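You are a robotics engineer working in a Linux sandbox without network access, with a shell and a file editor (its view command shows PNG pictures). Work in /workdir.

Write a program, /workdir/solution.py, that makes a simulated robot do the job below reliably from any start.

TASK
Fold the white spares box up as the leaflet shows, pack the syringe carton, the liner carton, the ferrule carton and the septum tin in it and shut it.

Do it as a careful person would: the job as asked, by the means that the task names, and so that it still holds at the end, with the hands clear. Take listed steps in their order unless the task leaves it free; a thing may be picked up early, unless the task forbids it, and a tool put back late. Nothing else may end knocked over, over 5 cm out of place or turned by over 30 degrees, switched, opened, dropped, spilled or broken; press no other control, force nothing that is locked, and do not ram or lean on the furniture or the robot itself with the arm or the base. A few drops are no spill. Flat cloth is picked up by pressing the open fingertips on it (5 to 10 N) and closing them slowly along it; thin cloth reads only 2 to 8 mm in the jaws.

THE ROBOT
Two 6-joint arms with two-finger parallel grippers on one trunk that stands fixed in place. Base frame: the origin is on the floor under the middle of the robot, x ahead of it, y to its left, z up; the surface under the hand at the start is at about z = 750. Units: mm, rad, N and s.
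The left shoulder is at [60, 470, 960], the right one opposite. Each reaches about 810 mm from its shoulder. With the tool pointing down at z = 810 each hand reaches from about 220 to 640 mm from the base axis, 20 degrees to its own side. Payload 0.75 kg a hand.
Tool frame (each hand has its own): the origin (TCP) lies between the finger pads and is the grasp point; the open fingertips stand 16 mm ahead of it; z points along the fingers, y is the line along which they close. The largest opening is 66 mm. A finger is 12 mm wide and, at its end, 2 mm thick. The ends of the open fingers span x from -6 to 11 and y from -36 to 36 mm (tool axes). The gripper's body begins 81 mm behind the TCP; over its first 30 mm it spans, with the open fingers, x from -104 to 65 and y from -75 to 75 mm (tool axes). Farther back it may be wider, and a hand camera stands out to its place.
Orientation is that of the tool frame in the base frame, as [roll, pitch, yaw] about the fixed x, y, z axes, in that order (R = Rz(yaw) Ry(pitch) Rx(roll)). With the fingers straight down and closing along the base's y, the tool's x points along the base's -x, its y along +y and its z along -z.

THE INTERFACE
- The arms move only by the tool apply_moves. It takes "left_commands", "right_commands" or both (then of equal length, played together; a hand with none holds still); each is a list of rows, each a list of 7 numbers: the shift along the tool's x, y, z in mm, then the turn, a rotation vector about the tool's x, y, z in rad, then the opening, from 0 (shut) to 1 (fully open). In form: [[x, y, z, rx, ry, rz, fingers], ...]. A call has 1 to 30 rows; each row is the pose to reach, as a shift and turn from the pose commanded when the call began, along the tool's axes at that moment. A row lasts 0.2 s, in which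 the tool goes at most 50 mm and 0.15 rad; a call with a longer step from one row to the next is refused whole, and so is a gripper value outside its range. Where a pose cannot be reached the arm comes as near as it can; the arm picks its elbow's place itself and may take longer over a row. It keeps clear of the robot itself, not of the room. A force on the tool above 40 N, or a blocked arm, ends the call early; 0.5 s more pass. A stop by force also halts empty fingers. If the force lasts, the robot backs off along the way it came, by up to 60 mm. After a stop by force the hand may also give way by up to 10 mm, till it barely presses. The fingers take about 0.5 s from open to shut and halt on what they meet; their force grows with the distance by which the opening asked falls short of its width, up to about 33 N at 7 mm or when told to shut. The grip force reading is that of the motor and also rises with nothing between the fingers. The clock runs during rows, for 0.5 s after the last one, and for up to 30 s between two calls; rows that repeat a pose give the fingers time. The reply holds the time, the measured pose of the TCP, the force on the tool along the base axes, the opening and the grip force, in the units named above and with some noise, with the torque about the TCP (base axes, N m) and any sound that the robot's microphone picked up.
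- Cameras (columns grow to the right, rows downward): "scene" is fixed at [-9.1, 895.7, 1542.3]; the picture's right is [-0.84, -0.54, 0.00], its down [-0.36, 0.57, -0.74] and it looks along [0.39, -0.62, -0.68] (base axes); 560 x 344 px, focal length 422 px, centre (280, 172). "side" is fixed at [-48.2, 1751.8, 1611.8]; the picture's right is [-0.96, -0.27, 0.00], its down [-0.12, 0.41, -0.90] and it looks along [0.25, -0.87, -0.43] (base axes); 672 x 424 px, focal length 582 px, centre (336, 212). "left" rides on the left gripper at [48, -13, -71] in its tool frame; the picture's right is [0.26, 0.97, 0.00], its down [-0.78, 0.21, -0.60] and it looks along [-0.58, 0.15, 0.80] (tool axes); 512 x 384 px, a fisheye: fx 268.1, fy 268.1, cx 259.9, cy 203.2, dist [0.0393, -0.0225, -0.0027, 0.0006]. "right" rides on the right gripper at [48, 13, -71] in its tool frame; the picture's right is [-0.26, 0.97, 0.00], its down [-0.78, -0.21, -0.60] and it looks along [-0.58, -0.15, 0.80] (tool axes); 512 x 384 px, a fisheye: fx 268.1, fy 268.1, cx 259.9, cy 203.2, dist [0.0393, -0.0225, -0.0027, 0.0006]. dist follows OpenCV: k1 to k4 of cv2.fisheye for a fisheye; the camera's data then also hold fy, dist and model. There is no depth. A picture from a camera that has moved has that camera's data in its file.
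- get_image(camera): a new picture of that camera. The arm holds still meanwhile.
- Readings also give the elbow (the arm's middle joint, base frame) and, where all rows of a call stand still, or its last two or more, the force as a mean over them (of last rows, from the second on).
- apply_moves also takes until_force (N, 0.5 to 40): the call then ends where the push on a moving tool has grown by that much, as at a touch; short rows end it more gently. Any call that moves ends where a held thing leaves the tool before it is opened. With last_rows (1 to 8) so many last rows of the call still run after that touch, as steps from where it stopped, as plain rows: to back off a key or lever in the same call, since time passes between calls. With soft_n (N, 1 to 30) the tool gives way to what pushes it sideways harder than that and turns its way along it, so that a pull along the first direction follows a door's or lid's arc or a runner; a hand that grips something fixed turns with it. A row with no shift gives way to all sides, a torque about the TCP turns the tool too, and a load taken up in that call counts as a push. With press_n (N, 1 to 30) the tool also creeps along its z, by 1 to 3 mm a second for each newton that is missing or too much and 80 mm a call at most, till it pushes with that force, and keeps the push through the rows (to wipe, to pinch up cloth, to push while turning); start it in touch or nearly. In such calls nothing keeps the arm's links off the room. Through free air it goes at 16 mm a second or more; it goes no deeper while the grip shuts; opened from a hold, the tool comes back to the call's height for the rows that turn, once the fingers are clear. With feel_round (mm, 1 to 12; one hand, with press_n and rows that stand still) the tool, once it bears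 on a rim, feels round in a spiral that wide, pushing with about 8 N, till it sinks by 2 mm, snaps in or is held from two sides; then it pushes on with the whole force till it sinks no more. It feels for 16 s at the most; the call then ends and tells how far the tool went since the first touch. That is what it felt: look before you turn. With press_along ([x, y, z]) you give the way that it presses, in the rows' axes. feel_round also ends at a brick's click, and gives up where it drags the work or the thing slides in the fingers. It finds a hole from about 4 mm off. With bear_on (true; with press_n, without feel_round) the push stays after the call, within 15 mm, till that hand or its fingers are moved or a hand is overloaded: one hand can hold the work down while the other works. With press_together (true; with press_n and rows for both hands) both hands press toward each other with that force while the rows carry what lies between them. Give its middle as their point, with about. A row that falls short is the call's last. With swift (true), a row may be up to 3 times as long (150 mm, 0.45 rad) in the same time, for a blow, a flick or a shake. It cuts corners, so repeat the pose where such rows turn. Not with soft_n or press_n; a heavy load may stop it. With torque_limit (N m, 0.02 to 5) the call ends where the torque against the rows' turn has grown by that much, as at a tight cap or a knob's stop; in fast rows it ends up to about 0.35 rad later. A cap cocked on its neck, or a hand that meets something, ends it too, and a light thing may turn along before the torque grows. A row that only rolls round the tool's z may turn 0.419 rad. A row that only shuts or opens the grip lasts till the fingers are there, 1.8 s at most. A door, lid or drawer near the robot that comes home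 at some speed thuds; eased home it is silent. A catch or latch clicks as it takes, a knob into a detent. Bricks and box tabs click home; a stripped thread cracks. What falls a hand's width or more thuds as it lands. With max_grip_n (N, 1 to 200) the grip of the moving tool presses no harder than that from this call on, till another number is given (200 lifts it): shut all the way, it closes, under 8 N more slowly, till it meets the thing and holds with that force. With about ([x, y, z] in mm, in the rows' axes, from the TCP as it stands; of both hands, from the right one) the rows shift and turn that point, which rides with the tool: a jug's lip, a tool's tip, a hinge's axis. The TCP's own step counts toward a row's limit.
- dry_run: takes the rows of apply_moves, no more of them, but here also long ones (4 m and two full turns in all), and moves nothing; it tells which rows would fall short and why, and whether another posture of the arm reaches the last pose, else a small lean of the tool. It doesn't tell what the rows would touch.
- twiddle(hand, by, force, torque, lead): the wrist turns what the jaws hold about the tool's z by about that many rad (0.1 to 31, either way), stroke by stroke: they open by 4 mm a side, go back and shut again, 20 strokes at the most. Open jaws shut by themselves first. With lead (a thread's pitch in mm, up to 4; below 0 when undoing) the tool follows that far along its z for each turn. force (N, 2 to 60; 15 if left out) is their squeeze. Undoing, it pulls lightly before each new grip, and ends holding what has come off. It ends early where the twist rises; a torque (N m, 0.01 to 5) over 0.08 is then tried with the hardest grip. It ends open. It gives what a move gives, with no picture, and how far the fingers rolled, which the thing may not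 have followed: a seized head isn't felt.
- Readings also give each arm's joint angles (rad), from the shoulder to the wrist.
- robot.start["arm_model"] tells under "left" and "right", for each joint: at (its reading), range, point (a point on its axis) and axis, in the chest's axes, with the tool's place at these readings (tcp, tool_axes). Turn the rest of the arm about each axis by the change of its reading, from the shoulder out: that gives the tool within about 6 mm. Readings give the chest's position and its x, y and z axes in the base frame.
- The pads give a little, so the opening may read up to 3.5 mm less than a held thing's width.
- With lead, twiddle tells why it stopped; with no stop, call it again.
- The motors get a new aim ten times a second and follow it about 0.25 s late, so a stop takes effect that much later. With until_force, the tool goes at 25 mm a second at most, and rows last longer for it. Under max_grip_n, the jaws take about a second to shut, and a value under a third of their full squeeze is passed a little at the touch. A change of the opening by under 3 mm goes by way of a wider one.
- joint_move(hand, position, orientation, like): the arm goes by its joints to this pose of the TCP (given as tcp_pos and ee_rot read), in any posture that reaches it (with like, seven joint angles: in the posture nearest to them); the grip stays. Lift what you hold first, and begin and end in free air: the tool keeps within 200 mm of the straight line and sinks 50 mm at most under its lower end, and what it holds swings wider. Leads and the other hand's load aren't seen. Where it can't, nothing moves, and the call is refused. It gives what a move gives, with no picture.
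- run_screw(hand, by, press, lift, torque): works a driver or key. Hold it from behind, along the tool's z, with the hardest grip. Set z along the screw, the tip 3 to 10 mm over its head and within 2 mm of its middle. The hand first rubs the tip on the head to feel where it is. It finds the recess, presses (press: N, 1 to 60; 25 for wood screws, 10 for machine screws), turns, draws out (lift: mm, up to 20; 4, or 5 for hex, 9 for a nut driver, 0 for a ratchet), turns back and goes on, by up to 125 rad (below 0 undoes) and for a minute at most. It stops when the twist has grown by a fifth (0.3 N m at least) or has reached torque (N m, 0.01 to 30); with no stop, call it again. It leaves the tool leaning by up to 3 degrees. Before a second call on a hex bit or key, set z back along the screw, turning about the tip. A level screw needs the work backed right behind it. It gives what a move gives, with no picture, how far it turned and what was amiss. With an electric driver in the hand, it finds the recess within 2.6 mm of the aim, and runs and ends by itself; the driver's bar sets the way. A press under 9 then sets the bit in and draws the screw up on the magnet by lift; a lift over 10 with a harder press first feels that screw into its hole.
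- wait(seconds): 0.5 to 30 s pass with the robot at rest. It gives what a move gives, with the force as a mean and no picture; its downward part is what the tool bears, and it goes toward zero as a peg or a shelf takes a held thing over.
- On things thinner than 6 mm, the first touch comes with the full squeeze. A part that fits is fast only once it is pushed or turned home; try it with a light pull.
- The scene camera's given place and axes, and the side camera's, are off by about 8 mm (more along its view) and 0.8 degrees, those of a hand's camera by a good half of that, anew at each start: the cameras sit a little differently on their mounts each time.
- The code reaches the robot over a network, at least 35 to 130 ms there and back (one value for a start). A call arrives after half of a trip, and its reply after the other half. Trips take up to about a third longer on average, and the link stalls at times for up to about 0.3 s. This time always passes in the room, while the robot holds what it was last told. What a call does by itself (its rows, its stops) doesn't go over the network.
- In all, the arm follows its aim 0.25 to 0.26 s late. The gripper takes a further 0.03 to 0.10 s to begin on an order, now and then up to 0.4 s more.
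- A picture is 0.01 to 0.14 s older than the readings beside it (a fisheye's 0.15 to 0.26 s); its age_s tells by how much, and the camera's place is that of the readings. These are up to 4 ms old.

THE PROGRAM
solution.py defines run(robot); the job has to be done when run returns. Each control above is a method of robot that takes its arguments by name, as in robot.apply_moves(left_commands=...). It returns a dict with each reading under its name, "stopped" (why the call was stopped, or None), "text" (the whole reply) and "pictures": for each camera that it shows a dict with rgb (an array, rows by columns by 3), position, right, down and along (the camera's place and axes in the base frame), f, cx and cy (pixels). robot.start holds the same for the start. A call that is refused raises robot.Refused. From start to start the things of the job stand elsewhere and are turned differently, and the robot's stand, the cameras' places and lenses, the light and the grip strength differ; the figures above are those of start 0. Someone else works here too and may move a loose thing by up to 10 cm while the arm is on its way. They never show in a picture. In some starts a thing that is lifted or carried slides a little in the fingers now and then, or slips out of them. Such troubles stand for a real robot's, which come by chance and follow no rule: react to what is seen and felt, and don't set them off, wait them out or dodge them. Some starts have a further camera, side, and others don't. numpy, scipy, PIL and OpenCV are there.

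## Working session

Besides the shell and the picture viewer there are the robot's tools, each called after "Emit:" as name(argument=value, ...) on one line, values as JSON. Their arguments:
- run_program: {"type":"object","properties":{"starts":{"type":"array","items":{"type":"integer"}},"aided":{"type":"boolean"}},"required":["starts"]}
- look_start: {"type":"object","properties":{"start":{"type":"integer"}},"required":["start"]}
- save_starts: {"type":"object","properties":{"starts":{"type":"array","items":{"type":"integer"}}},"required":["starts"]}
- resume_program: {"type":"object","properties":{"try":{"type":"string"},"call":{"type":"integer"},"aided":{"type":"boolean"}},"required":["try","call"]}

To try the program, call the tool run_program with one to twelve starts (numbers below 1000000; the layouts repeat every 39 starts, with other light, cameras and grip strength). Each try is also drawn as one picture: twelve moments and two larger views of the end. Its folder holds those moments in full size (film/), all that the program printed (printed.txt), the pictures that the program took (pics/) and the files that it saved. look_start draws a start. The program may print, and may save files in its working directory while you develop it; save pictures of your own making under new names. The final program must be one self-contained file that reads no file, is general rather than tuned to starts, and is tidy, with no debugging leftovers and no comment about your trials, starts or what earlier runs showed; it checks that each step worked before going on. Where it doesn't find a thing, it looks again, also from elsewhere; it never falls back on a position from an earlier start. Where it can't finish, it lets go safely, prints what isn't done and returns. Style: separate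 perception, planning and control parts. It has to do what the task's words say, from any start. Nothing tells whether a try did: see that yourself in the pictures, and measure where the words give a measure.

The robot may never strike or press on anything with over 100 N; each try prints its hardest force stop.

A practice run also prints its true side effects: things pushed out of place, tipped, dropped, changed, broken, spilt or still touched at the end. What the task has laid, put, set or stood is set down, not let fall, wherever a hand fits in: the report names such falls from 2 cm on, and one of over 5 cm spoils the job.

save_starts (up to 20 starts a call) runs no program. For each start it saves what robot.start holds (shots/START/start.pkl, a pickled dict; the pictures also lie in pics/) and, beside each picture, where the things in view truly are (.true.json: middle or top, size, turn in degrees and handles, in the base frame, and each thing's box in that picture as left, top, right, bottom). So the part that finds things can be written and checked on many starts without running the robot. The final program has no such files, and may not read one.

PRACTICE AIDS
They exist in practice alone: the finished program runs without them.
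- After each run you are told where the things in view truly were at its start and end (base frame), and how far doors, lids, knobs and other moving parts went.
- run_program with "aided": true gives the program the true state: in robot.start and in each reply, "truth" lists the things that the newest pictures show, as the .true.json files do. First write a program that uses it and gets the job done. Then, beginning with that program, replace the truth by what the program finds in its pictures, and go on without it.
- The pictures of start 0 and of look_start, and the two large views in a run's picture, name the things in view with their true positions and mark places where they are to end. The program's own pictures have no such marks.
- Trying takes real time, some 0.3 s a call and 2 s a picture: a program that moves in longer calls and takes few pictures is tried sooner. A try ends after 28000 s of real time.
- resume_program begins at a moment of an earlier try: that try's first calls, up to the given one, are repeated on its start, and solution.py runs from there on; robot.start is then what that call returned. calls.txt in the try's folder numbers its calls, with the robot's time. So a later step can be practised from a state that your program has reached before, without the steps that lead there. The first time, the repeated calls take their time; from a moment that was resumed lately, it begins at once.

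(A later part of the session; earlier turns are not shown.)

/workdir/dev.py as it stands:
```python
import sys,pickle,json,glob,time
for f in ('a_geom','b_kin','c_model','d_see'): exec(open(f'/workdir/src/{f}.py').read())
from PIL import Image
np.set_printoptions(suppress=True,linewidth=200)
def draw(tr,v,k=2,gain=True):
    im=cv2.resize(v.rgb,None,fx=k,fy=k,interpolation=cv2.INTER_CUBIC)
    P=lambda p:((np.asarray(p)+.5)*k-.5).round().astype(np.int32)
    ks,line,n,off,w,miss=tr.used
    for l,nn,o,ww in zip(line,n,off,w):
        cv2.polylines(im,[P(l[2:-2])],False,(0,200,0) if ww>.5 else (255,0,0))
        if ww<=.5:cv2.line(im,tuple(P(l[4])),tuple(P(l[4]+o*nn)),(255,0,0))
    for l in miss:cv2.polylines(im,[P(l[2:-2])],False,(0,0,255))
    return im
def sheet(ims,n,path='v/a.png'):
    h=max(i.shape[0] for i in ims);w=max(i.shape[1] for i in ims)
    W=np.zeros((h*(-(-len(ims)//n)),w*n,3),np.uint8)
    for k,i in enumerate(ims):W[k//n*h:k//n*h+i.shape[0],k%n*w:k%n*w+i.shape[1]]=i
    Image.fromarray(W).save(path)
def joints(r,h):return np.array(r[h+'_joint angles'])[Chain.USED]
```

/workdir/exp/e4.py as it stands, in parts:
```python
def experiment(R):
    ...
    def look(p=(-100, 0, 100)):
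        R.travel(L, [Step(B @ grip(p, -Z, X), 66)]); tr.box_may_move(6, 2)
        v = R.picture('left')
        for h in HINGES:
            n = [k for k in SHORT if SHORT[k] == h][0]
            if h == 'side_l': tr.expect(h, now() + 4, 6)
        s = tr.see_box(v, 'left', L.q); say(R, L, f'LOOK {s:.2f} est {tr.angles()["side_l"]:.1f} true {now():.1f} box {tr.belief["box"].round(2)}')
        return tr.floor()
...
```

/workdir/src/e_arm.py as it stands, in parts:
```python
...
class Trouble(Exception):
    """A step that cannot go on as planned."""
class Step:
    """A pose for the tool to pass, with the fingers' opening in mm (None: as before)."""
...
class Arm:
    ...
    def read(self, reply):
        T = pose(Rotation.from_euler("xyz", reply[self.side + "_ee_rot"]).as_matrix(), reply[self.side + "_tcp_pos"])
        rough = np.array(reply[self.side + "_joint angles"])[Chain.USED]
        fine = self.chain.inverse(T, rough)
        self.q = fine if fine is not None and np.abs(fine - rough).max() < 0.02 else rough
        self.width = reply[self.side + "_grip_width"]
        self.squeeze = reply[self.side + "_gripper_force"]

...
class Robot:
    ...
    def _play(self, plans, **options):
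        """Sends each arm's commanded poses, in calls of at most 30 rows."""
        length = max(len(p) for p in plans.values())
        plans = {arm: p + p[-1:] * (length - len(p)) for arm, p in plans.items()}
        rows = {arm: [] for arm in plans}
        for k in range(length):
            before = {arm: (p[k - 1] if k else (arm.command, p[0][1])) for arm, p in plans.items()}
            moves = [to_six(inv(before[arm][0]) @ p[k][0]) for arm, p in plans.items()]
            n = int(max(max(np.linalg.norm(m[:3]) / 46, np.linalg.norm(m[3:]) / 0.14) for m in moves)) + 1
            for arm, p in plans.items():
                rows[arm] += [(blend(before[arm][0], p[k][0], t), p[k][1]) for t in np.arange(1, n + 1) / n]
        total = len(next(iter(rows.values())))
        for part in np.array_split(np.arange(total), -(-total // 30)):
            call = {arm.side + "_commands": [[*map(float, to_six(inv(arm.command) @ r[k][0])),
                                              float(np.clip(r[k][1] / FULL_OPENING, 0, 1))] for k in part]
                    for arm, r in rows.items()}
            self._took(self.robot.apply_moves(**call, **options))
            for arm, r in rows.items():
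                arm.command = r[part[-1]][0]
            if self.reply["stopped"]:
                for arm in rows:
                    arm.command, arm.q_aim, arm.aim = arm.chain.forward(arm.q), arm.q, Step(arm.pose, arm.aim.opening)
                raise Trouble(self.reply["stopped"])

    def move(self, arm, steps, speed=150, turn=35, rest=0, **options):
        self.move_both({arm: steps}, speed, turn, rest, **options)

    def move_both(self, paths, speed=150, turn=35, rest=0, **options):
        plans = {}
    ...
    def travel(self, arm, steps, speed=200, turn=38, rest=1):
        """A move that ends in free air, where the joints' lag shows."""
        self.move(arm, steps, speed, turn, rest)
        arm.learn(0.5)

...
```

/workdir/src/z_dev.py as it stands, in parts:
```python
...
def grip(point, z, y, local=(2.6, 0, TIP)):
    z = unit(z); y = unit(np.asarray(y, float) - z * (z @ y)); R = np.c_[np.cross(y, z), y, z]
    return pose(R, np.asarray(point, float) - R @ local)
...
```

Emit:
run_program(starts=[0,39,78], aided=true)

```text
start 0: the program ran to its end; ended at 119 s after 70 calls; force stops 0; side effects: none; picture: runs/008_start0/film.png
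truly, at the start (base frame, mm): white spares box middle [412.0, 257.0, 751.0], turned 0.0 degrees; syringe carton middle [466.0, -183.0, 764.0], turned -121.0 degrees; white spares box inside top [412.0, 259.0, 753.0], turned 0.0 degrees; liner carton middle [404.0, -131.0, 763.0], turned -126.0 degrees; ferrule carton middle [351.0, -59.0, 763.0], turned -119.0 degrees; septum tin middle [304.0, -132.0, 764.0], turned -123.0 degrees; grey picking tray middle [392.0, -135.0, 756.0], turned -123.0 degrees; white spares box left side middle [294.0, 257.0, 751.0], turned to 0.0 degrees (shut 90.0, open 0.0); white spares box front wall middle [413.0, 149.0, 751.0], turned to -0.0 degrees (shut 90.0, open 0.0); white spares box left front ear middle [295.0, 149.0, 751.0], turned to -0.0 degrees (shut 90.0, open 0.0); white spares box wall top middle [413.0, 119.0, 751.0], turned to -0.0 degrees (shut 90.0, open 0.0); white spares box inner wall middle [413.0, 90.0, 751.0], turned to -0.0 degrees (shut 90.0, open 0.0); white spares box back wall middle [412.0, 366.0, 751.0], turned to -0.0 degrees (shut 90.0, open 0.0); white spares box left back ear middle [294.0, 364.0, 751.0], turned to 0.0 degrees (shut 90.0, open 0.0); headspace cap middle [605.0, -64.0, 821.0], turned -90.0 degrees; white spares box right side middle [530.0, 258.0, 751.0], turned to 0.0 degrees (shut 90.0, open 0.0)
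truly, at the end (base frame, mm): white spares box middle [420.0, 256.0, 751.0], turned 0.0 degrees; syringe carton middle [466.0, -183.0, 764.0], turned -121.0 degrees; white spares box inside top [420.0, 258.0, 753.0], turned 0.0 degrees; liner carton middle [404.0, -131.0, 763.0], turned -126.0 degrees; ferrule carton middle [351.0, -59.0, 763.0], turned -119.0 degrees; septum tin middle [304.0, -132.0, 764.0], turned -123.0 degrees; white spares box left side middle [303.0, 256.0, 759.0], turned to 17.2 degrees (shut 90.0, open 0.0); white spares box left back ear middle [302.0, 363.0, 759.0], turned to 0.3 degrees (shut 90.0, open 0.0); white spares box left front ear middle [304.0, 148.0, 760.0], turned to 0.6 degrees (shut 90.0, open 0.0); white spares box back wall middle [419.0, 365.0, 751.0], turned to 0.0 degrees (shut 90.0, open 0.0); white spares box front wall middle [420.0, 148.0, 752.0], turned to 0.6 degrees (shut 90.0, open 0.0); white spares box wall top middle [421.0, 118.0, 752.0], turned to 0.0 degrees (shut 90.0, open 0.0); white spares box inner wall middle [421.0, 89.0, 752.0], turned to -0.0 degrees (shut 90.0, open 0.0); white spares box left lid wing middle [311.0, 470.0, 752.0], turned to 0.0 degrees (shut 90.0, open 0.0); grey picking tray middle [392.0, -135.0, 756.0], turned -123.0 degrees; white spares box right side middle [538.0, 257.0, 752.0], turned to 0.0 degrees (shut 90.0, open 0.0)
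truly, parts that move: white spares box left side turns from 90 (shut) to 0 (open) degrees: 0 at the start, 0 to 44.5 on the way, 17.2 at the end; white spares box front wall turns from 90 (shut) to 0 (open) degrees: -0 at the start, -0 to 0.7 on the way, 0.6 at the end; white spares box left front ear turns from 90 (shut) to 0 (open) degrees: -0 at the start, -0 to 0.6 on the way, 0.6 at the end; white spares box wall top turns from 90 (shut) to 0 (open) degrees: -0 at the start, -0 to -0 on the way, 0 at the end; white spares box inner wall turns from 90 (shut) to 0 (open) degrees: -0 at the start, -0 to -0 on the way, -0 at the end; white spares box back wall turns from 90 (shut) to 0 (open) degrees: -0 at the start, -0 to 0.1 on the way, 0 at the end; white spares box left back ear turns from 90 (shut) to 0 (open) degrees: 0 at the start, 0 to 0.3 on the way, 0.3 at the end; white spares box right side turns from 90 (shut) to 0 (open) degrees: 0 at the start, 0 to 0 on the way, 0 at the end

start 39: the program ran to its end; ended at 79 s after 46 calls; force stops 0; side effects: none; picture: runs/008_start39/film.png
truly, at the start (base frame, mm): white spares box middle [412.0, 257.0, 751.0], turned 0.0 degrees; syringe carton middle [466.0, -183.0, 764.0], turned -121.0 degrees; white spares box inside top [412.0, 259.0, 753.0], turned 0.0 degrees; liner carton middle [404.0, -131.0, 763.0], turned -126.0 degrees; ferrule carton middle [351.0, -59.0, 763.0], turned -119.0 degrees; septum tin middle [304.0, -132.0, 764.0], turned -123.0 degrees; white spares box front wall middle [413.0, 149.0, 751.0], turned to -0.0 degrees (shut 90.0, open 0.0); white spares box wall top middle [413.0, 119.0, 751.0], turned to -0.0 degrees (shut 90.0, open 0.0);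 white spares box left side middle [294.0, 257.0, 751.0], turned to 0.0 degrees (shut 90.0, open 0.0); white spares box right side middle [530.0, 258.0, 751.0], turned to 0.0 degrees (shut 90.0, open 0.0); white spares box inner wall middle [413.0, 90.0, 751.0], turned to -0.0 degrees (shut 90.0, open 0.0); white spares box left front ear middle [295.0, 149.0, 751.0], turned to -0.0 degrees (shut 90.0, open 0.0); white spares box back wall middle [412.0, 366.0, 751.0], turned to -0.0 degrees (shut 90.0, open 0.0); white spares box right front ear middle [531.0, 150.0, 751.0], turned to -0.0 degrees (shut 90.0, open 0.0); vial cap middle [604.0, 200.0, 782.0], turned -90.0 degrees; vial cap middle [604.0, 157.0, 782.0], turned -90.0 degrees
truly, at the end (base frame, mm): white spares box middle [422.0, 255.0, 751.0], turned 0.0 degrees; syringe carton middle [466.0, -183.0, 764.0], turned -121.0 degrees; white spares box inside top [422.0, 256.0, 753.0], turned 0.0 degrees; liner carton middle [404.0, -131.0, 763.0], turned -126.0 degrees; ferrule carton middle [351.0, -59.0, 763.0], turned -119.0 degrees; septum tin middle [304.0, -132.0, 764.0], turned -123.0 degrees; white spares box left side middle [305.0, 254.0, 759.0], turned to 16.7 degrees (shut 90.0, open 0.0); white spares box left back ear middle [305.0, 362.0, 759.0], turned to 0.3 degrees (shut 90.0, open 0.0); white spares box left front ear middle [305.0, 147.0, 759.0], turned to 0.0 degrees (shut 90.0, open 0.0); white spares box back wall middle [422.0, 363.0, 751.0], turned to 0.0 degrees (shut 90.0, open 0.0); white spares box front wall middle [422.0, 146.0, 752.0], turned to 0.2 degrees (shut 90.0, open 0.0); white spares box wall top middle [422.0, 116.0, 752.0], turned to 0.0 degrees (shut 90.0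, open 0.0); white spares box inner wall middle [422.0, 87.0, 752.0], turned to 0.0 degrees (shut 90.0, open 0.0); white spares box left lid wing middle [314.0, 469.0, 752.0], turned to 0.0 degrees (shut 90.0, open 0.0); white spares box right side middle [540.0, 255.0, 751.0], turned to -0.0 degrees (shut 90.0, open 0.0); white spares box lid middle [422.0, 466.0, 751.0], turned to -0.0 degrees (shut 90.0, open 0.0)
truly, parts that move: white spares box front wall turns from 90 (shut) to 0 (open) degrees: -0 at the start, -0 to 0.3 on the way, 0.2 at the end; white spares box wall top turns from 90 (shut) to 0 (open) degrees: -0 at the start, -0 to -0 on the way, 0 at the end; white spares box left side turns from 90 (shut) to 0 (open) degrees: 0 at the start, 0 to 43.9 on the way, 16.7 at the end; white spares box right side turns from 90 (shut) to 0 (open) degrees: 0 at the start, 0 to 0 on the way, -0 at the end; white spares box inner wall turns from 90 (shut) to 0 (open) degrees: -0 at the start, -0 to -0 on the way, 0 at the end; white spares box left front ear turns from 90 (shut) to 0 (open) degrees: -0 at the start, -0 to -0 on the way, 0 at the end; white spares box back wall turns from 90 (shut) to 0 (open) degrees: -0 at the start, -0 to 0.1 on the way, 0 at the end; white spares box right front ear turns from 90 (shut) to 0 (open) degrees: -0 at the start, -0 to -0 on the way, 0 at the end

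start 78: the program ran to its end; ended at 111 s after 61 calls; force stops 0; side effects: none; picture: runs/008_start78/film.png
truly, at the start (base frame, mm): white spares box middle [412.0, 257.0, 751.0], turned 0.0 degrees; syringe carton middle [466.0, -183.0, 764.0], turned -121.0 degrees; white spares box inside top [412.0, 259.0, 753.0], turned 0.0 degrees; liner carton middle [404.0, -131.0, 763.0], turned -126.0 degrees; ferrule carton middle [351.0, -59.0, 763.0], turned -119.0 degrees; septum tin middle [304.0, -132.0, 764.0], turned -123.0 degrees; white spares box left front ear middle [295.0, 149.0, 751.0], turned to -0.0 degrees (shut 90.0, open 0.0); white spares box left side middle [294.0, 257.0, 751.0], turned to 0.0 degrees (shut 90.0, open 0.0); white spares box front wall middle [413.0, 149.0, 751.0], turned to -0.0 degrees (shut 90.0, open 0.0); grey picking tray middle [392.0, -135.0, 756.0], turned -123.0 degrees; white spares box wall top middle [413.0, 119.0, 751.0], turned to -0.0 degrees (shut 90.0, open 0.0); white spares box inner wall middle [413.0, 90.0, 751.0], turned to -0.0 degrees (shut 90.0, open 0.0); white spares box left back ear middle [294.0, 364.0, 751.0], turned to 0.0 degrees (shut 90.0, open 0.0); white spares box back wall middle [412.0, 366.0, 751.0], turned to -0.0 degrees (shut 90.0, open 0.0); white spares box right front ear middle [531.0, 150.0, 751.0], turned to -0.0 degrees (shut 90.0, open 0.0); white spares box right side middle [530.0, 258.0, 751.0], turned to 0.0 degrees (shut 90.0, open 0.0)
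truly, at the end (base frame, mm): white spares box middle [421.0, 256.0, 751.0], turned 1.0 degrees; syringe carton middle [466.0, -183.0, 764.0], turned -121.0 degrees; white spares box inside top [421.0, 258.0, 753.0], turned 1.0 degrees; liner carton middle [404.0, -131.0, 763.0], turned -126.0 degrees; ferrule carton middle [351.0, -59.0, 763.0], turned -119.0 degrees; septum tin middle [304.0, -132.0, 764.0], turned -123.0 degrees; white spares box left side middle [305.0, 255.0, 759.0], turned to 17.2 degrees (shut 90.0, open 0.0); white spares box left back ear middle [303.0, 362.0, 759.0], turned to 0.2 degrees (shut 90.0, open 0.0); white spares box left front ear middle [306.0, 147.0, 759.0], turned to 0.2 degrees (shut 90.0, open 0.0); white spares box back wall middle [420.0, 365.0, 751.0], turned to 0.0 degrees (shut 90.0, open 0.0); white spares box front wall middle [423.0, 148.0, 752.0], turned to 0.4 degrees (shut 90.0, open 0.0); white spares box wall top middle [424.0, 118.0, 752.0], turned to -0.0 degrees (shut 90.0, open 0.0); white spares box inner wall middle [424.0, 89.0, 752.0], turned to -0.0 degrees (shut 90.0, open 0.0); white spares box left lid wing middle [311.0, 469.0, 752.0], turned to 0.0 degrees (shut 90.0, open 0.0); white spares box right side middle [540.0, 258.0, 751.0], turned to -0.0 degrees (shut 90.0, open 0.0); white spares box lid middle [418.0, 468.0, 751.0], turned to -0.0 degrees (shut 90.0, open 0.0)
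truly, parts that move: white spares box left front ear turns from 90 (shut) to 0 (open) degrees: -0 at the start, -0 to 0.2 on the way, 0.2 at the end; white spares box left side turns from 90 (shut) to 0 (open) degrees: 0 at the start, 0 to 44.5 on the way, 17.2 at the end; white spares box front wall turns from 90 (shut) to 0 (open) degrees: -0 at the start, -0 to 0.4 on the way, 0.4 at the end; white spares box wall top turns from 90 (shut) to 0 (open) degrees: -0 at the start, -0 to -0 on the way, -0 at the end; white spares box inner wall turns from 90 (shut) to 0 (open) degrees: -0 at the start, -0 to -0 on the way, -0 at the end; white spares box left back ear turns from 90 (shut) to 0 (open) degrees: 0 at the start, 0 to 0.2 on the way, 0.2 at the end; white spares box back wall turns from 90 (shut) to 0 (open) degrees: -0 at the start, -0 to 0.1 on the way, 0 at the end; white spares box right front ear turns from 90 (shut) to 0 (open) degrees: -0 at the start, -0 to -0 on the way, -0 at the end
```

```bash
cd /workdir && sed -n 9,30p runs/008_start39/more.txt | cut -c1-200; python3 - <<'EOF'
exec(open('dev.py').read())
fs=sorted(glob.glob('runs/008_start39/pics/*_left.png'))[-6:]
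print(fs)
sheet([np.array(Image.open(f).convert('RGB')) for f in fs],3)
EOF
```

```text
14  [-151.6   -0.8    0.5] [-85.8  -0.8   3.9] err [ 0.3 -0.8  4.4] [-0.3 -0.1  0.1] w 65.9 g 0.0 F [-1.  3. 30.] | [412, 257, 751] y0 t0 
16  [-138.6   -3.2    1.1] [-89.7  -3.1   3.6] err [ 0.3 -3.1  4.4] [-0.3 -0.1 -0. ] w 49.0 g 9.5 F [-12.   8.  16.] | [417, 255, 751] y0 t0 
17  [-123.1   -4.3   37.8] [-86.5  -4.5   5.7] err [ 2.4 -4.4  3.3] [-0.4 -0.8  0.1] w 48.7 g 8.5 F [-11.   3.  12.] | [419, 254, 751] y0 t0 side_l=44
18  [-123.1   -4.3   37.8] [-86.5  -4.5   5.7] err [ 2.4 -4.4  3.3] [-0.4 -0.8  0.1] w 48.7 g 8.5 F [-11.   3.  12.] | [419, 254, 751] y0 t0 side_l=44
19  [-131.    -3.7   49.6] [-82.2  -3.9   5.7] err [ 0.6 -3.8  1.2] [-0.4 -0.1  0.1] w 65.6 g 0.0 F [10. -6. -6.] | [422, 255, 751] y0 t0 side_l=17
22 LOOK 0.89 est 18.4 true 16.7 box [418.58 257.82  -0.12  -0.    -0.     0.01] [-143.2    1.3   99.3] [-77.7   1.5  99. ] err [-0.6 -0.3 -0.9] [-0.1  0.3 -0. ] w 65.5 g 0.0 F [12. -9. -2.] | [422, 25
25  [-153.2    0.7   41.9] [-127.8    0.7   57. ] err [-15.7   0.7  34.9] [ 0.1 14.3  0. ] w 29.6 g 0.1 F [1. 3. 4.] | [422, 255, 751] y0 t0 side_l=17
26  [-129.6    3.2   57.5] [-104.     4.    72.4] err [-10.    3.6  29.2] [-0.4 14.8  1.6] w 29.6 g 0.1 F [-2.  1. -8.] | [422, 255, 751] y0 t0 side_l=17
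27  [-128.8    4.    56.1] [-128.7    4.    56.1] err [-13.8   4.   31.3] [-0.6 14.4  1.2] w 0.1 g 25.7 F [-0.  1.  4.] | [422, 255, 751] y0 t0 side_l=17
28 fold 135 [-87.3  -0.3  43.5] [-87.2  -0.3  43.4] err [-19.1  -0.3  18.7] [-1.3 14.9  0.5] w 0.1 g 26.2 F [-16.   6.   5.] | [422, 255, 751] y0 t0 side_l=17
29  [-87.3  -0.3  43.5] [-87.2  -0.3  43.4] err [-19.1  -0.3  18.7] [-1.3 14.9  0.5] w 0.1 g 26.2 F [-16.   6.   5.] | [422, 255, 751] y0 t0 side_l=17
30  [-103.6    0.1   72.1] [-70.6  -0.7  15.2] err [-18.9  -0.3  18.9] [-1.3 14.9  0.5] w 65.8 g 0.1 F [-5.  2.  1.] | [422, 255, 751] y0 t0 side_l=17
33 LOOK 0.94 est 17.5 true 16.7 box [417.97 257.92  -0.16  -0.    -0.     0.01] [-124.     4.5  138.3] [-60.2   5.6 122.2] err [ 7.4  5.  30.3] [-1.1 14.2  1.1] w 65.8 g 0.0 F [12. -8. -2.] | [422, 25
34  [-124.     4.5  138.3] [-60.2   5.6 122.2] err [ 7.4  5.  30.3] [-1.1 14.2  1.1] w 65.8 g 0.0 F [12. -8. -2.] | [422, 255, 751] y0 t0 side_l=17
37  [-168.1    5.8   40.6] [-142.7    4.8   55.7] err [-30.7   5.3  33.6] [ 1.4 14.3 -1.6] w 29.6 g 0.0 F [-5.  8.  4.] | [422, 255, 751] y0 t0 side_l=17
38  [-141.4    3.5   65. ] [-115.9    4.2   80. ] err [-21.9   3.8  36.8] [-0.6 14.6  1.1] w 29.6 g 0.1 F [-1.  0. -9.] | [422, 255, 751] y0 t0 side_l=17
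39  [-145.     6.7   59.7] [-145.     6.7   59.7] err [-30.2   6.7  34.9] [ 0.3 13.7 -0.1] w 0.1 g 25.6 F [ 2. -2.  4.] | [422, 255, 751] y0 t0 side_l=17
40 fold 135 [-105.5    1.1   44.3] [-105.4    1.1   44.2] err [-37.3   1.1  19.5] [-0.5 16.4 -0.3] w 0.1 g 25.3 F [-14.   5.   6.] | [422, 255, 751] y0 t0 side_l=17
41  [-105.5    1.1   44.3] [-105.4    1.1   44.2] err [-37.3   1.1  19.5] [-0.5 16.4 -0.3] w 0.1 g 25.3 F [-14.   5.   6.] | [422, 255, 751] y0 t0 side_l=17
42  [-121.1    1.6   73. ] [-89.6   0.9  15.3] err [-37.2   1.2  19.4] [-0.5 16.4 -0.3] w 65.7 g 0.0 F [ 2. -2. -0.] | [422, 255, 751] y0 t0 side_l=17
45 LOOK 0.91 est 19.8 true 16.7 box [418.   257.96  -0.19  -0.    -0.     0.01] [-136.8    5.   139.7] [-73.    6.  124.2] err [-4.8  5.6 31.9] [-0.  13.7  0.9] w 65.7 g 0.1 F [13. -8. -1.] | [422, 25
46  [-136.8    5.   139.7] [-73.    6.  124.2] err [-4.8  5.6 31.9] [-0.  13.7  0.9] w 65.7 g 0.1 F [13. -8. -1.] | [422, 255, 751] y0 t0 side_l=17
['runs/008_start39/pics/022_left.png', 'runs/008_start39/pics/027_left.png', 'runs/008_start39/pics/036_left.png', 'runs/008_start39/pics/041_left.png', 'runs/008_start39/pics/052_left.png', 'runs/008_start39/pics/057_left.png']
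```

View /workdir/v/a.png

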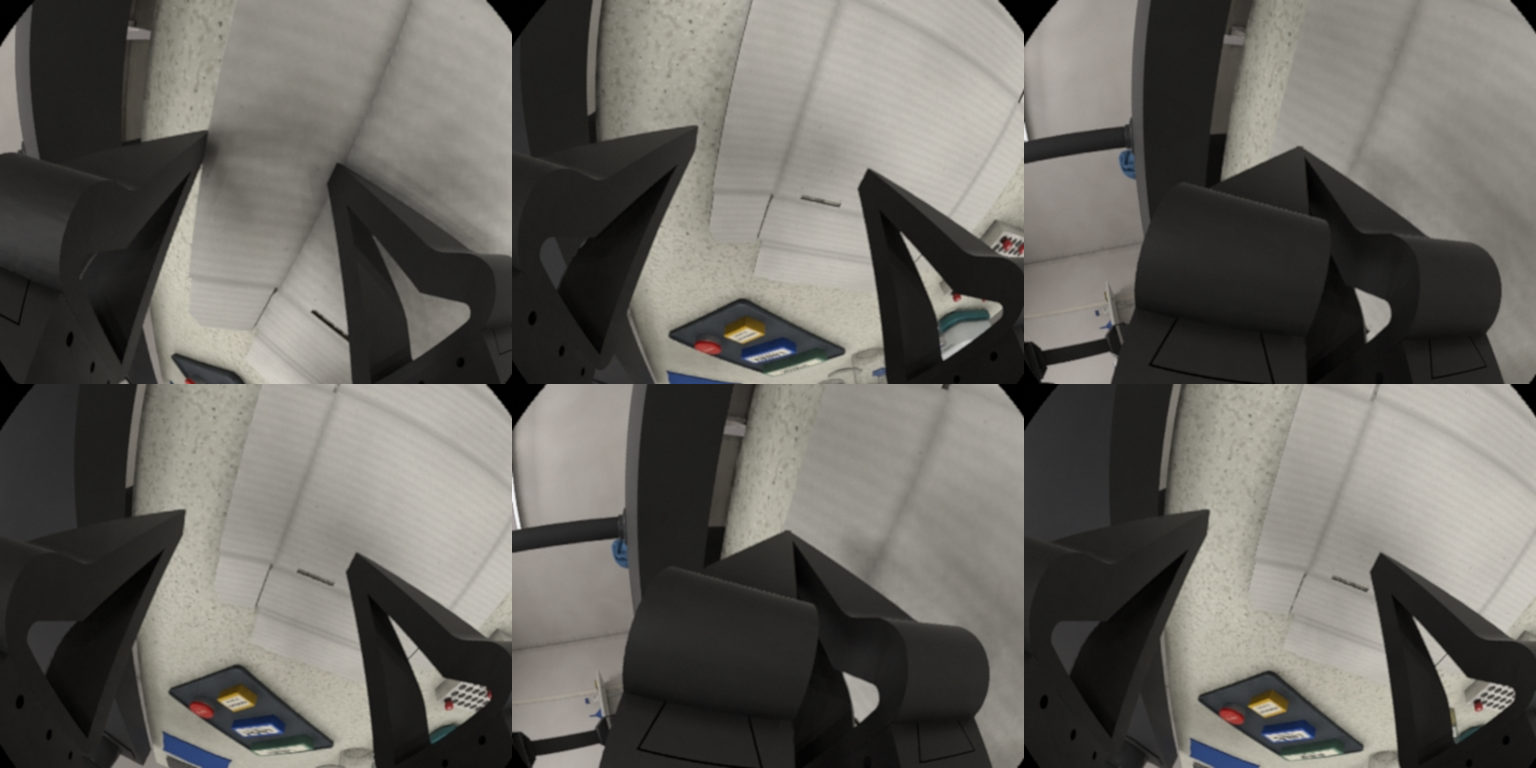

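```bash
cd /workdir && python3 - <<'EOF'
exec(open('dev.py').read())
log=pickle.load(open('runs/008_start39/log.pkl','rb'))
for i in (23,24,25):
    m,a,r=log[i]; print(i,m,len(a.get('left_commands',[])),r['text'][:900]); print([k for k in r.keys()])
EOF
python3 - <<'EOF'
import pickle,numpy as np
s=pickle.load(open('/workdir/shots/0/start.pkl','rb'))
print(s['arm_model']['left'])
EOF
```

```text
23 apply_moves 7 clock: 35.7
left_tcp_pos: [266.2, 249.4, 812.7]
left_ee_rot: [2.623, 0.038, 1.583]
left_wrist_force: [1.9, -1.8, 4.4]
left_wrist_torque: [-0.09, 0.04, 0.0]
left_grip_width: 35.6
left_gripper_force: 0.1
left_joint angles: [1.108, 0.129, 0.0, 2.517, -1.14, 0.496, 0.585]
left_elbow: [101.9, 381.4, 1251.9]
left hand out of reach, approached as far as the arm can: row 5 (row 5: the arm would meet the robot's body; short by 16.0 mm and 0.105 rad)
right_tcp_pos: [283.0, -63.1, 1057.8]
right_ee_rot: [-3.13, -0.007, -3.14]
right_wrist_force: [-0.8, -0.4, -0.3]
right_wrist_torque: [0.0, -0.02, -0.05]
right_grip_width: 65.9
right_gripper_force: 0.0
right_joint angles: [1.07, 0.393, 0.0, 1.035, 0.0, 1.728, 1.066]
right_elbow: [142.7, -320.3, 1214.6]
left joints allow a turn about the tool's z of: [0.0, -2.443]
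chest position: [0.0, -0.0, 959.9]
chest axes: [[1.0, 0.0, 0.0], [0.0, 1.0, 0.0], [0.0, 0.
['stopped', 'text', 'clock', 'left_tcp_pos', 'left_ee_rot', 'left_wrist_force', 'left_wrist_torque', 'left_grip_width', 'left_gripper_force', 'left_joint angles', 'left_elbow', 'left hand out of reach, approached as far as the arm can', 'right_tcp_pos', 'right_ee_rot', 'right_wrist_force', 'right_wrist_torque', 'right_grip_width', 'right_gripper_force', 'right_joint angles', 'right_elbow', "left joints allow a turn about the tool's z of", 'chest position', 'chest axes', 'truth', 'pictures']
24 apply_moves 3 clock: 36.5
left_tcp_pos: [265.1, 250.8, 810.1]
left_ee_rot: [2.625, 0.026, 1.581]
left_wrist_force: [0.5, 3.2, 3.5]
left_wrist_torque: [-0.22, 0.2, -0.12]
left_grip_width: 29.6
left_gripper_force: 0.1
left_joint angles: [1.112, 0.138, 0.0, 2.517, -1.141, 0.499, 0.588]
left_elbow: [102.3, 382.6, 1247.8]
left hand out of reach, approached as far as the arm can: row 1 (row 1: the arm would meet the robot's body; short by 9.0 mm and 0.0 rad)
right_tcp_pos: [283.0, -63.1, 1057.7]
right_ee_rot: [-3.13, -0.007, -3.14]
right_wrist_force: [-0.7, -0.8, -0.1]
right_wrist_torque: [0.02, -0.03, -0.02]
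right_grip_width: 65.9
right_gripper_force: 0.0
right_joint angles: [1.07, 0.393, 0.0, 1.035, 0.0, 1.728, 1.066]
right_elbow: [142.7, -320.3, 1214.6]
left joints allow a turn about the tool's z of: [0.0, 0.0]
chest position: [0.0, -0.0, 959.9]
chest axes: [[1.0, 0.0, 0.0], [0.0, 1.0, 0.0], [0.0, 0.0, 1
['stopped', 'text', 'clock', 'left_tcp_pos', 'left_ee_rot', 'left_wrist_force', 'left_wrist_torque', 'left_grip_width', 'left_gripper_force', 'left_joint angles', 'left_elbow', 'left hand out of reach, approached as far as the arm can', 'right_tcp_pos', 'right_ee_rot', 'right_wrist_force', 'right_wrist_torque', 'right_grip_width', 'right_gripper_force', 'right_joint angles', 'right_elbow', "left joints allow a turn about the tool's z of", 'chest position', 'chest axes', 'truth', 'pictures']
25 apply_moves 3 clock: 37.3
left_tcp_pos: [265.1, 250.9, 810.1]
left_ee_rot: [2.625, 0.026, 1.581]
left_wrist_force: [0.7, 2.8, 3.9]
left_wrist_torque: [-0.24, 0.22, -0.12]
left_grip_width: 29.6
left_gripper_force: 0.1
left_joint angles: [1.112, 0.138, 0.0, 2.517, -1.141, 0.499, 0.588]
left_elbow: [102.3, 382.6, 1247.8]
left hand out of reach, approached as far as the arm can: row 1 (row 1: the arm would meet the robot's body; short by 7.0 mm and 0.035 rad)
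right_tcp_pos: [283.0, -63.1, 1057.7]
right_ee_rot: [-3.13, -0.007, -3.14]
right_wrist_force: [-0.3, -0.9, -0.2]
right_wrist_torque: [0.02, -0.04, 0.05]
right_grip_width: 65.9
right_gripper_force: 0.1
right_joint angles: [1.07, 0.393, 0.0, 1.035, 0.0, 1.728, 1.066]
right_elbow: [142.7, -320.3, 1214.6]
left joints allow a turn about the tool's z of: [0.0, 0.0]
chest position: [0.0, -0.0, 959.9]
chest axes: [[1.0, 0.0, 0.0], [0.0, 1.0, 0.0], [0.0, 0.0,
['stopped', 'text', 'clock', 'left_tcp_pos', 'left_ee_rot', 'left_wrist_force', 'left_wrist_torque', 'left_grip_width', 'left_gripper_force', 'left_joint angles', 'left_elbow', 'left hand out of reach, approached as far as the arm can', 'right_tcp_pos', 'right_ee_rot', 'right_wrist_force', 'right_wrist_torque', 'right_grip_width', 'right_gripper_force', 'right_joint angles', 'right_elbow', "left joints allow a turn about the tool's z of", 'chest position', 'chest axes', 'truth', 'pictures']
{'at': [0.70546, 0.12235, 0.0, 1.56224, -0.00087, 1.46887, 0.70389], 'range': [[-3.05433, 3.05433], [-1.81514, 1.22173], [0.0, 0.0], [0.03491, 3.10669], [-3.05433, 3.05433], [-1.8326, 2.19911], [-3.05433, 3.05433]], 'point': [[60.0, 470.0, -48.1], [60.0, 470.0, 0.0], [60.0, 470.0, 0.0], [132.9, 407.9, 290.5], [284.2, 279.1, 267.8], [359.8, 214.7, 256.4], [358.9, 215.5, 151.7]], 'axis': [[0.0, 0.0, -1.0], [0.6484, 0.7613, 0.0], [0.0, 0.0, 0.0], [0.6484, 0.7613, 0.0], [-0.7564, 0.6442, 0.1136], [0.6485, 0.7612, 0.0009], [0.0085, -0.0084, 0.9999]], 'slides': [False, False, False, False, False, False, False], 'tcp': [358.2, 216.3, 56.7], 'tool_axes': [[-1.0, 0.0009, 0.0077], [0.001, 1.0, 0.0084], [-0.0077, 0.0084, -0.9999]]}
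```

View /workdir/runs/008_start39/film/05_33s.png

```text
The path /workdir/runs/008_start39/film/05_33s.png does not exist. Please provide a valid path.
```

```bash
cd /workdir && python3 - <<'EOF'
import json,glob,numpy as np
for s in range(39):
    d={}
    for f in glob.glob(f'shots/{s}/pics/*.true.json'):
        for t in json.load(open(f)): d[t['name']]=t
    b=d.get('white spares box');t=d.get('grey picking tray')
    its=[d[k]['centre'][:2] if k in d else None for k in ('syringe carton','liner carton','ferrule carton','septum tin')]
    print(s,[int(v) for v in b['centre'][:2]],int(b['yaw']),'| tray',[int(v) for v in t['centre'][:2]],int(t['yaw']),'| dL',int(np.hypot(b['centre'][0]-60,b['centre'][1]-470)),'dR',int(np.hypot(b['centre'][0]-60,b['centre'][1]+470)),'items dL',[int(np.hypot(p[0]-60,p[1]-470)) if p else None for p in its])
EOF
```

```text
Traceback (most recent call last):
  File "<stdin>", line 5, in <module>
TypeError: string indices must be integers, not 'str'
```

```bash
cd /workdir && cat > lay.py <<'EOF'
import json,glob,numpy as np
def things(s):
    d={}
    for f in glob.glob(f'/workdir/shots/{s}/pics/*.true.json'):
        j=json.load(open(f))
        for t in (j if isinstance(j,list) else j['things']): d[t['name']]=t
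    return d
if __name__=='__main__':
  for s in range(39):
    d=things(s)
    b=d.get('white spares box');t=d.get('grey picking tray')
    its=[d[k]['centre'][:2] if k in d else None for k in ('syringe carton','liner carton','ferrule carton','septum tin')]
    print(s,[int(v) for v in b['centre'][:2]],int(b['yaw']),'tray',[int(v) for v in t['centre'][:2]],int(t['yaw']),'dL',int(np.hypot(b['centre'][0]-60,b['centre'][1]-470)),'dR',int(np.hypot(b['centre'][0]-60,b['centre'][1]+470)),'itemsL',max([int(np.hypot(p[0]-60,p[1]-470)) for p in its if p]),'R',max([int(np.hypot(p[0]-60,p[1]+470)) for p in its if p]))
EOF
python3 lay.py
```

```text
0 [412, 257] 0 tray [392, -135] -123 dL 411 dR 807 itemsL 768 R 503
1 [455, 260] 32 tray [453, -156] -9 dL 447 dR 830 itemsL 825 R 571
2 [460, 215] -14 tray [447, -97] -84 dL 474 dR 793 itemsL 732 R 609
3 [389, 211] -4 tray [343, -122] -85 dL 418 dR 756 itemsL 692 R 513
4 [398, 273] -10 tray [397, -100] -31 dL 391 dR 816 itemsL 739 R 587
5 [435, 283] 15 tray [474, -102] -14 dL 419 dR 841 itemsL 789 R 628
6 [367, 315] 31 tray [385, -44] 50 dL 343 dR 842 itemsL 693 R 583
7 [377, 279] 0 tray [417, -46] 99 dL 370 dR 813 itemsL 700 R 641
8 [434, 267] 9 tray [463, -109] -89 dL 425 dR 826 itemsL 758 R 610
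9 [392, 211] -6 tray [419, -231] -104 dL 421 dR 757 itemsL 848 R 495
10 [393, 181] -7 tray [418, -131] -101 dL 440 dR 731 itemsL 760 R 548
11 [451, 300] 6 tray [431, -109] 61 dL 426 dR 863 itemsL 775 R 585Traceback (most recent call last):
  File "/workdir/lay.py", line 13, in <module>
    print(s,[int(v) for v in b['centre'][:2]],int(b['yaw']),'tray',[int(v) for v in t['centre'][:2]],int(t['yaw']),'dL',int(np.hypot(b['centre'][0]-60,b['centre'][1]-470)),'dR',int(np.hypot(b['centre'][0]-60,b['centre'][1]+470)),'itemsL',max([int(np.hypot(p[0]-60,p[1]-470)) for p in its if p]),'R',max([int(np.hypot(p[0]-60,p[1]+470)) for p in its if p]))
                                                                                    ~^^^^^^^^^^
TypeError: 'NoneType' object is not subscriptable
```

```bash
cd /workdir && sed -i "s/t=d.get('grey picking tray')/t=d.get('grey picking tray') or {'centre':[0,0],'yaw':0}/" lay.py && python3 lay.py | tail -27
```

```text
12 [348, 249] 2 tray [0, 0] 0 dL 363 dR 774 itemsL 789 R 464
13 [459, 167] 7 tray [411, -211] -160 dL 501 dR 751 itemsL 853 R 501
14 [374, 104] -10 tray [373, -255] -29 dL 482 dR 654 itemsL 871 R 460
15 [431, 269] -7 tray [451, -132] 142 dL 421 dR 826 itemsL 750 R 600
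16 [375, 393] 15 tray [347, 1] -101 dL 324 dR 918 itemsL 612 R 587
17 [490, 296] 0 tray [494, -103] 154 dL 463 dR 878 itemsL 762 R 654
18 [346, 263] 9 tray [0, 0] 0 dL 353 dR 786 itemsL 770 R 534
19 [396, 392] 29 tray [470, 14] -17 dL 344 dR 925 itemsL 692 R 716
20 [379, 278] 6 tray [392, -124] 169 dL 372 dR 813 itemsL 749 R 565
21 [472, 215] 1 tray [462, -191] -86 dL 484 dR 799 itemsL 818 R 565
22 [342, 217] -17 tray [406, -138] 10 dL 378 dR 742 itemsL 786 R 533
23 [445, 290] -1 tray [461, -139] 175 dL 425 dR 851 itemsL 800 R 604
24 [341, 173] 29 tray [422, -269] 13 dL 408 dR 701 itemsL 908 R 446
25 [348, 224] -13 tray [342, -160] -10 dL 378 dR 751 itemsL 779 R 495
26 [415, 230] -12 tray [388, -114] -175 dL 428 dR 784 itemsL 750 R 566
27 [404, 256] -8 tray [462, -119] -27 dL 405 dR 803 itemsL 790 R 616
28 [381, 252] 12 tray [394, -152] 48 dL 388 dR 790 itemsL 792 R 517
29 [484, 197] 1 tray [494, -218] 67 dL 504 dR 790 itemsL 900 R 583
30 [377, 207] -10 tray [385, -136] -93 dL 411 dR 747 itemsL 737 R 528
31 [442, 306] 0 tray [452, -79] -41 dL 415 dR 864 itemsL 739 R 641
32 [481, 277] 8 tray [0, 0] 0 dL 463 dR 857 itemsL 771 R 653
33 [434, 235] 30 tray [395, -126] 176 dL 441 dR 798 itemsL 759 R 565
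34 [374, 211] -5 tray [366, -273] -170 dL 407 dR 749 itemsL 889 R 435
35 [484, 242] 11 tray [468, -181] 157 dL 481 dR 828 itemsL 822 R 586
36 [470, 337] 15 tray [481, -57] -138 dL 431 dR 905 itemsL 762 R 639
37 [454, 216] 0 tray [521, -125] -93 dL 468 dR 791 itemsL 812 R 646
38 [356, 263] 3 tray [410, -182] 19 dL 361 dR 790 itemsL 823 R 491
```

```bash
cd /workdir && python3 - <<'EOF'
s=open('src/e_arm.py').read()
s=s.replace('''                raise Trouble(self.reply["stopped"])
''','''                raise Trouble(self.reply["stopped"])
            for line in self.reply["text"].split("\\n"):
                if "out of reach" in line:
                    raise Trouble(line)
''')
open('src/e_arm.py','w').write(s)
s=open('exp/e4.py').read()
s=s.replace("R.travel(L, [Step(B @ grip(p, -Z, X), 66)]); tr.box","R.travel(L, [Step(B @ grip(p, -Z, X), 66)]); tr.box")
open('exp/e4.py','w').write(s)
EOF
./mk e4
```

```text
ok
```

Emit:
run_program(starts=[17,56], aided=true)

```text
start 17: the program ran to its end; ended at 40 s after 25 calls; force stops 1, the hardest at 51 N; side effects: none; picture: runs/009_start17/film.png
truly, at the start (base frame, mm): white spares box middle [490.0, 296.0, 751.0], turned 0.0 degrees; syringe carton middle [456.0, -182.0, 764.0], turned 156.0 degrees; white spares box inside top [490.0, 297.0, 753.0], turned 0.0 degrees; liner carton middle [500.0, -115.0, 763.0], turned 151.0 degrees; ferrule carton middle [565.0, -53.0, 763.0], turned 158.0 degrees; septum tin middle [487.0, -15.0, 764.0], turned 154.0 degrees; white spares box left side middle [372.0, 296.0, 751.0], turned to 0.0 degrees (shut 90.0, open 0.0); white spares box left front ear middle [372.0, 188.0, 751.0], turned to -0.0 degrees (shut 90.0, open 0.0);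 white spares box left back ear middle [372.0, 403.0, 751.0], turned to 0.0 degrees (shut 90.0, open 0.0); white spares box front wall middle [490.0, 187.0, 751.0], turned to -0.0 degrees (shut 90.0, open 0.0); white spares box back wall middle [490.0, 404.0, 751.0], turned to -0.0 degrees (shut 90.0, open 0.0); white spares box wall top middle [490.0, 158.0, 751.0], turned to -0.0 degrees (shut 90.0, open 0.0); white spares box inner wall middle [490.0, 128.0, 751.0], turned to -0.0 degrees (shut 90.0, open 0.0); white spares box right side middle [608.0, 296.0, 751.0], turned to 0.0 degrees (shut 90.0, open 0.0); grey picking tray middle [494.0, -103.0, 756.0], turned 154.0 degrees; white spares box right front ear middle [608.0, 188.0, 751.0], turned to -0.0 degrees (shut 90.0, open 0.0)
truly, at the end (base frame, mm): white spares box middle [498.0, 297.0, 752.0], turned 1.0 degrees; syringe carton middle [456.0, -182.0, 764.0], turned 156.0 degrees; white spares box inside top [498.0, 298.0, 753.0], turned 1.0 degrees; liner carton middle [500.0, -115.0, 763.0], turned 151.0 degrees; ferrule carton middle [565.0, -53.0, 763.0], turned 158.0 degrees; septum tin middle [487.0, -15.0, 764.0], turned 154.0 degrees; white spares box left side middle [381.0, 295.0, 759.0], turned to 17.2 degrees (shut 90.0, open 0.0); white spares box left back ear middle [380.0, 403.0, 759.0], turned to 0.3 degrees (shut 90.0, open 0.0); white spares box left front ear middle [382.0, 188.0, 759.0], turned to 0.0 degrees (shut 90.0, open 0.0); white spares box back wall middle [497.0, 405.0, 752.0], turned to -0.0 degrees (shut 90.0, open 0.0); white spares box front wall middle [499.0, 188.0, 752.0], turned to 0.5 degrees (shut 90.0, open 0.0); white spares box wall top middle [499.0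, 158.0, 752.0], turned to -0.0 degrees (shut 90.0, open 0.0); white spares box left lid wing middle [388.0, 510.0, 752.0], turned to 0.0 degrees (shut 90.0, open 0.0); white spares box inner wall middle [500.0, 129.0, 752.0], turned to -0.0 degrees (shut 90.0, open 0.0); white spares box lid middle [495.0, 508.0, 751.0], turned to -0.0 degrees (shut 90.0, open 0.0); white spares box right side middle [616.0, 298.0, 751.0], turned to -0.0 degrees (shut 90.0, open 0.0)
truly, parts that move: white spares box left side turns from 90 (shut) to 0 (open) degrees: 0 at the start, 0 to 44.3 on the way, 17.2 at the end; white spares box left front ear turns from 90 (shut) to 0 (open) degrees: -0 at the start, -0 to -0 on the way, 0 at the end; white spares box left back ear turns from 90 (shut) to 0 (open) degrees: 0 at the start, 0 to 0.3 on the way, 0.3 at the end; white spares box front wall turns from 90 (shut) to 0 (open) degrees: -0 at the start, -0 to 0.5 on the way, 0.5 at the end; white spares box back wall turns from 90 (shut) to 0 (open) degrees: -0 at the start, -0 to 0.1 on the way, -0 at the end; white spares box wall top turns from 90 (shut) to 0 (open) degrees: -0 at the start, -0 to -0 on the way, -0 at the end; white spares box inner wall turns from 90 (shut) to 0 (open) degrees: -0 at the start, -0 to -0 on the way, -0 at the end; white spares box right side turns from 90 (shut) to 0 (open) degrees: 0 at the start, 0 to 0 on the way, -0 at the end

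start 56: the program ran to its end; ended at 79 s after 44 calls; force stops 0; side effects: none; picture: runs/009_start56/film.png
truly, at the start (base frame, mm): white spares box middle [490.0, 296.0, 751.0], turned 0.0 degrees; syringe carton middle [456.0, -182.0, 764.0], turned 156.0 degrees; white spares box inside top [490.0, 298.0, 753.0], turned 0.0 degrees; liner carton middle [500.0, -115.0, 763.0], turned 151.0 degrees; ferrule carton middle [565.0, -53.0, 763.0], turned 158.0 degrees; septum tin middle [487.0, -15.0, 764.0], turned 154.0 degrees; white spares box left front ear middle [372.0, 188.0, 751.0], turned to -0.0 degrees (shut 90.0, open 0.0); white spares box left side middle [372.0, 296.0, 751.0], turned to 0.0 degrees (shut 90.0, open 0.0); white spares box front wall middle [490.0, 188.0, 751.0], turned to -0.0 degrees (shut 90.0, open 0.0); white spares box wall top middle [490.0, 158.0, 751.0], turned to -0.0 degrees (shut 90.0, open 0.0); white spares box inner wall middle [490.0, 128.0, 751.0], turned to -0.0 degrees (shut 90.0, open 0.0); white spares box left back ear middle [372.0, 403.0, 751.0], turned to 0.0 degrees (shut 90.0, open 0.0); white spares box right front ear middle [608.0, 188.0, 751.0], turned to -0.0 degrees (shut 90.0, open 0.0); white spares box back wall middle [490.0, 404.0, 751.0], turned to -0.0 degrees (shut 90.0, open 0.0); white spares box right side middle [608.0, 296.0, 751.0], turned to 0.0 degrees (shut 90.0, open 0.0); grey picking tray middle [494.0, -103.0, 756.0], turned 154.0 degrees
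truly, at the end (base frame, mm): white spares box middle [522.0, 295.0, 752.0], turned 2.0 degrees; syringe carton middle [456.0, -182.0, 764.0], turned 156.0 degrees; white spares box inside top [522.0, 296.0, 753.0], turned 2.0 degrees; liner carton middle [500.0, -115.0, 763.0], turned 151.0 degrees; ferrule carton middle [565.0, -53.0, 763.0], turned 158.0 degrees; septum tin middle [487.0, -15.0, 764.0], turned 154.0 degrees; white spares box left side middle [423.0, 290.0, 777.0], turned to 72.2 degrees (shut 90.0, open 0.0); white spares box left front ear middle [427.0, 183.0, 777.0], turned to -0.7 degrees (shut 90.0, open 0.0); white spares box left back ear middle [418.0, 398.0, 777.0], turned to -0.7 degrees (shut 90.0, open 0.0); white spares box front wall middle [527.0, 186.0, 752.0], turned to 0.1 degrees (shut 90.0, open 0.0); white spares box back wall middle [517.0, 403.0, 752.0], turned to -0.0 degrees (shut 90.0, open 0.0); white spares box wall top middle [528.0, 157.0, 752.0], turned to -0.0 degrees (shut 90.0, open 0.0); white spares box inner wall middle [529.0, 127.0, 752.0], turned to -0.0 degrees (shut 90.0, open 0.0); white spares box left lid wing middle [405.0, 504.0, 752.0], turned to 0.1 degrees (shut 90.0, open 0.0); white spares box right side middle [640.0, 300.0, 752.0], turned to 1.0 degrees (shut 90.0, open 0.0); white spares box lid middle [513.0, 506.0, 751.0], turned to 0.0 degrees (shut 90.0, open 0.0)
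truly, parts that move: white spares box left front ear turns from 90 (shut) to 0 (open) degrees: -0 at the start, -0.7 to 0.1 on the way, -0.7 at the end; white spares box left side turns from 90 (shut) to 0 (open) degrees: 0 at the start, 0 to 134.9 on the way, 72.2 at the end; white spares box front wall turns from 90 (shut) to 0 (open) degrees: -0 at the start, -0 to 0.5 on the way, 0.1 at the end; white spares box wall top turns from 90 (shut) to 0 (open) degrees: -0 at the start, -0 to -0 on the way, -0 at the end; white spares box inner wall turns from 90 (shut) to 0 (open) degrees: -0 at the start, -0 to -0 on the way, -0 at the end; white spares box left back ear turns from 90 (shut) to 0 (open) degrees: 0 at the start, -0.7 to 0.1 on the way, -0.7 at the end; white spares box right front ear turns from 90 (shut) to 0 (open) degrees: -0 at the start, -0 to 0.7 on the way, 0.7 at the end; white spares box back wall turns from 90 (shut) to 0 (open) degrees: -0 at the start, -0.2 to 0.1 on the way, -0 at the end
```

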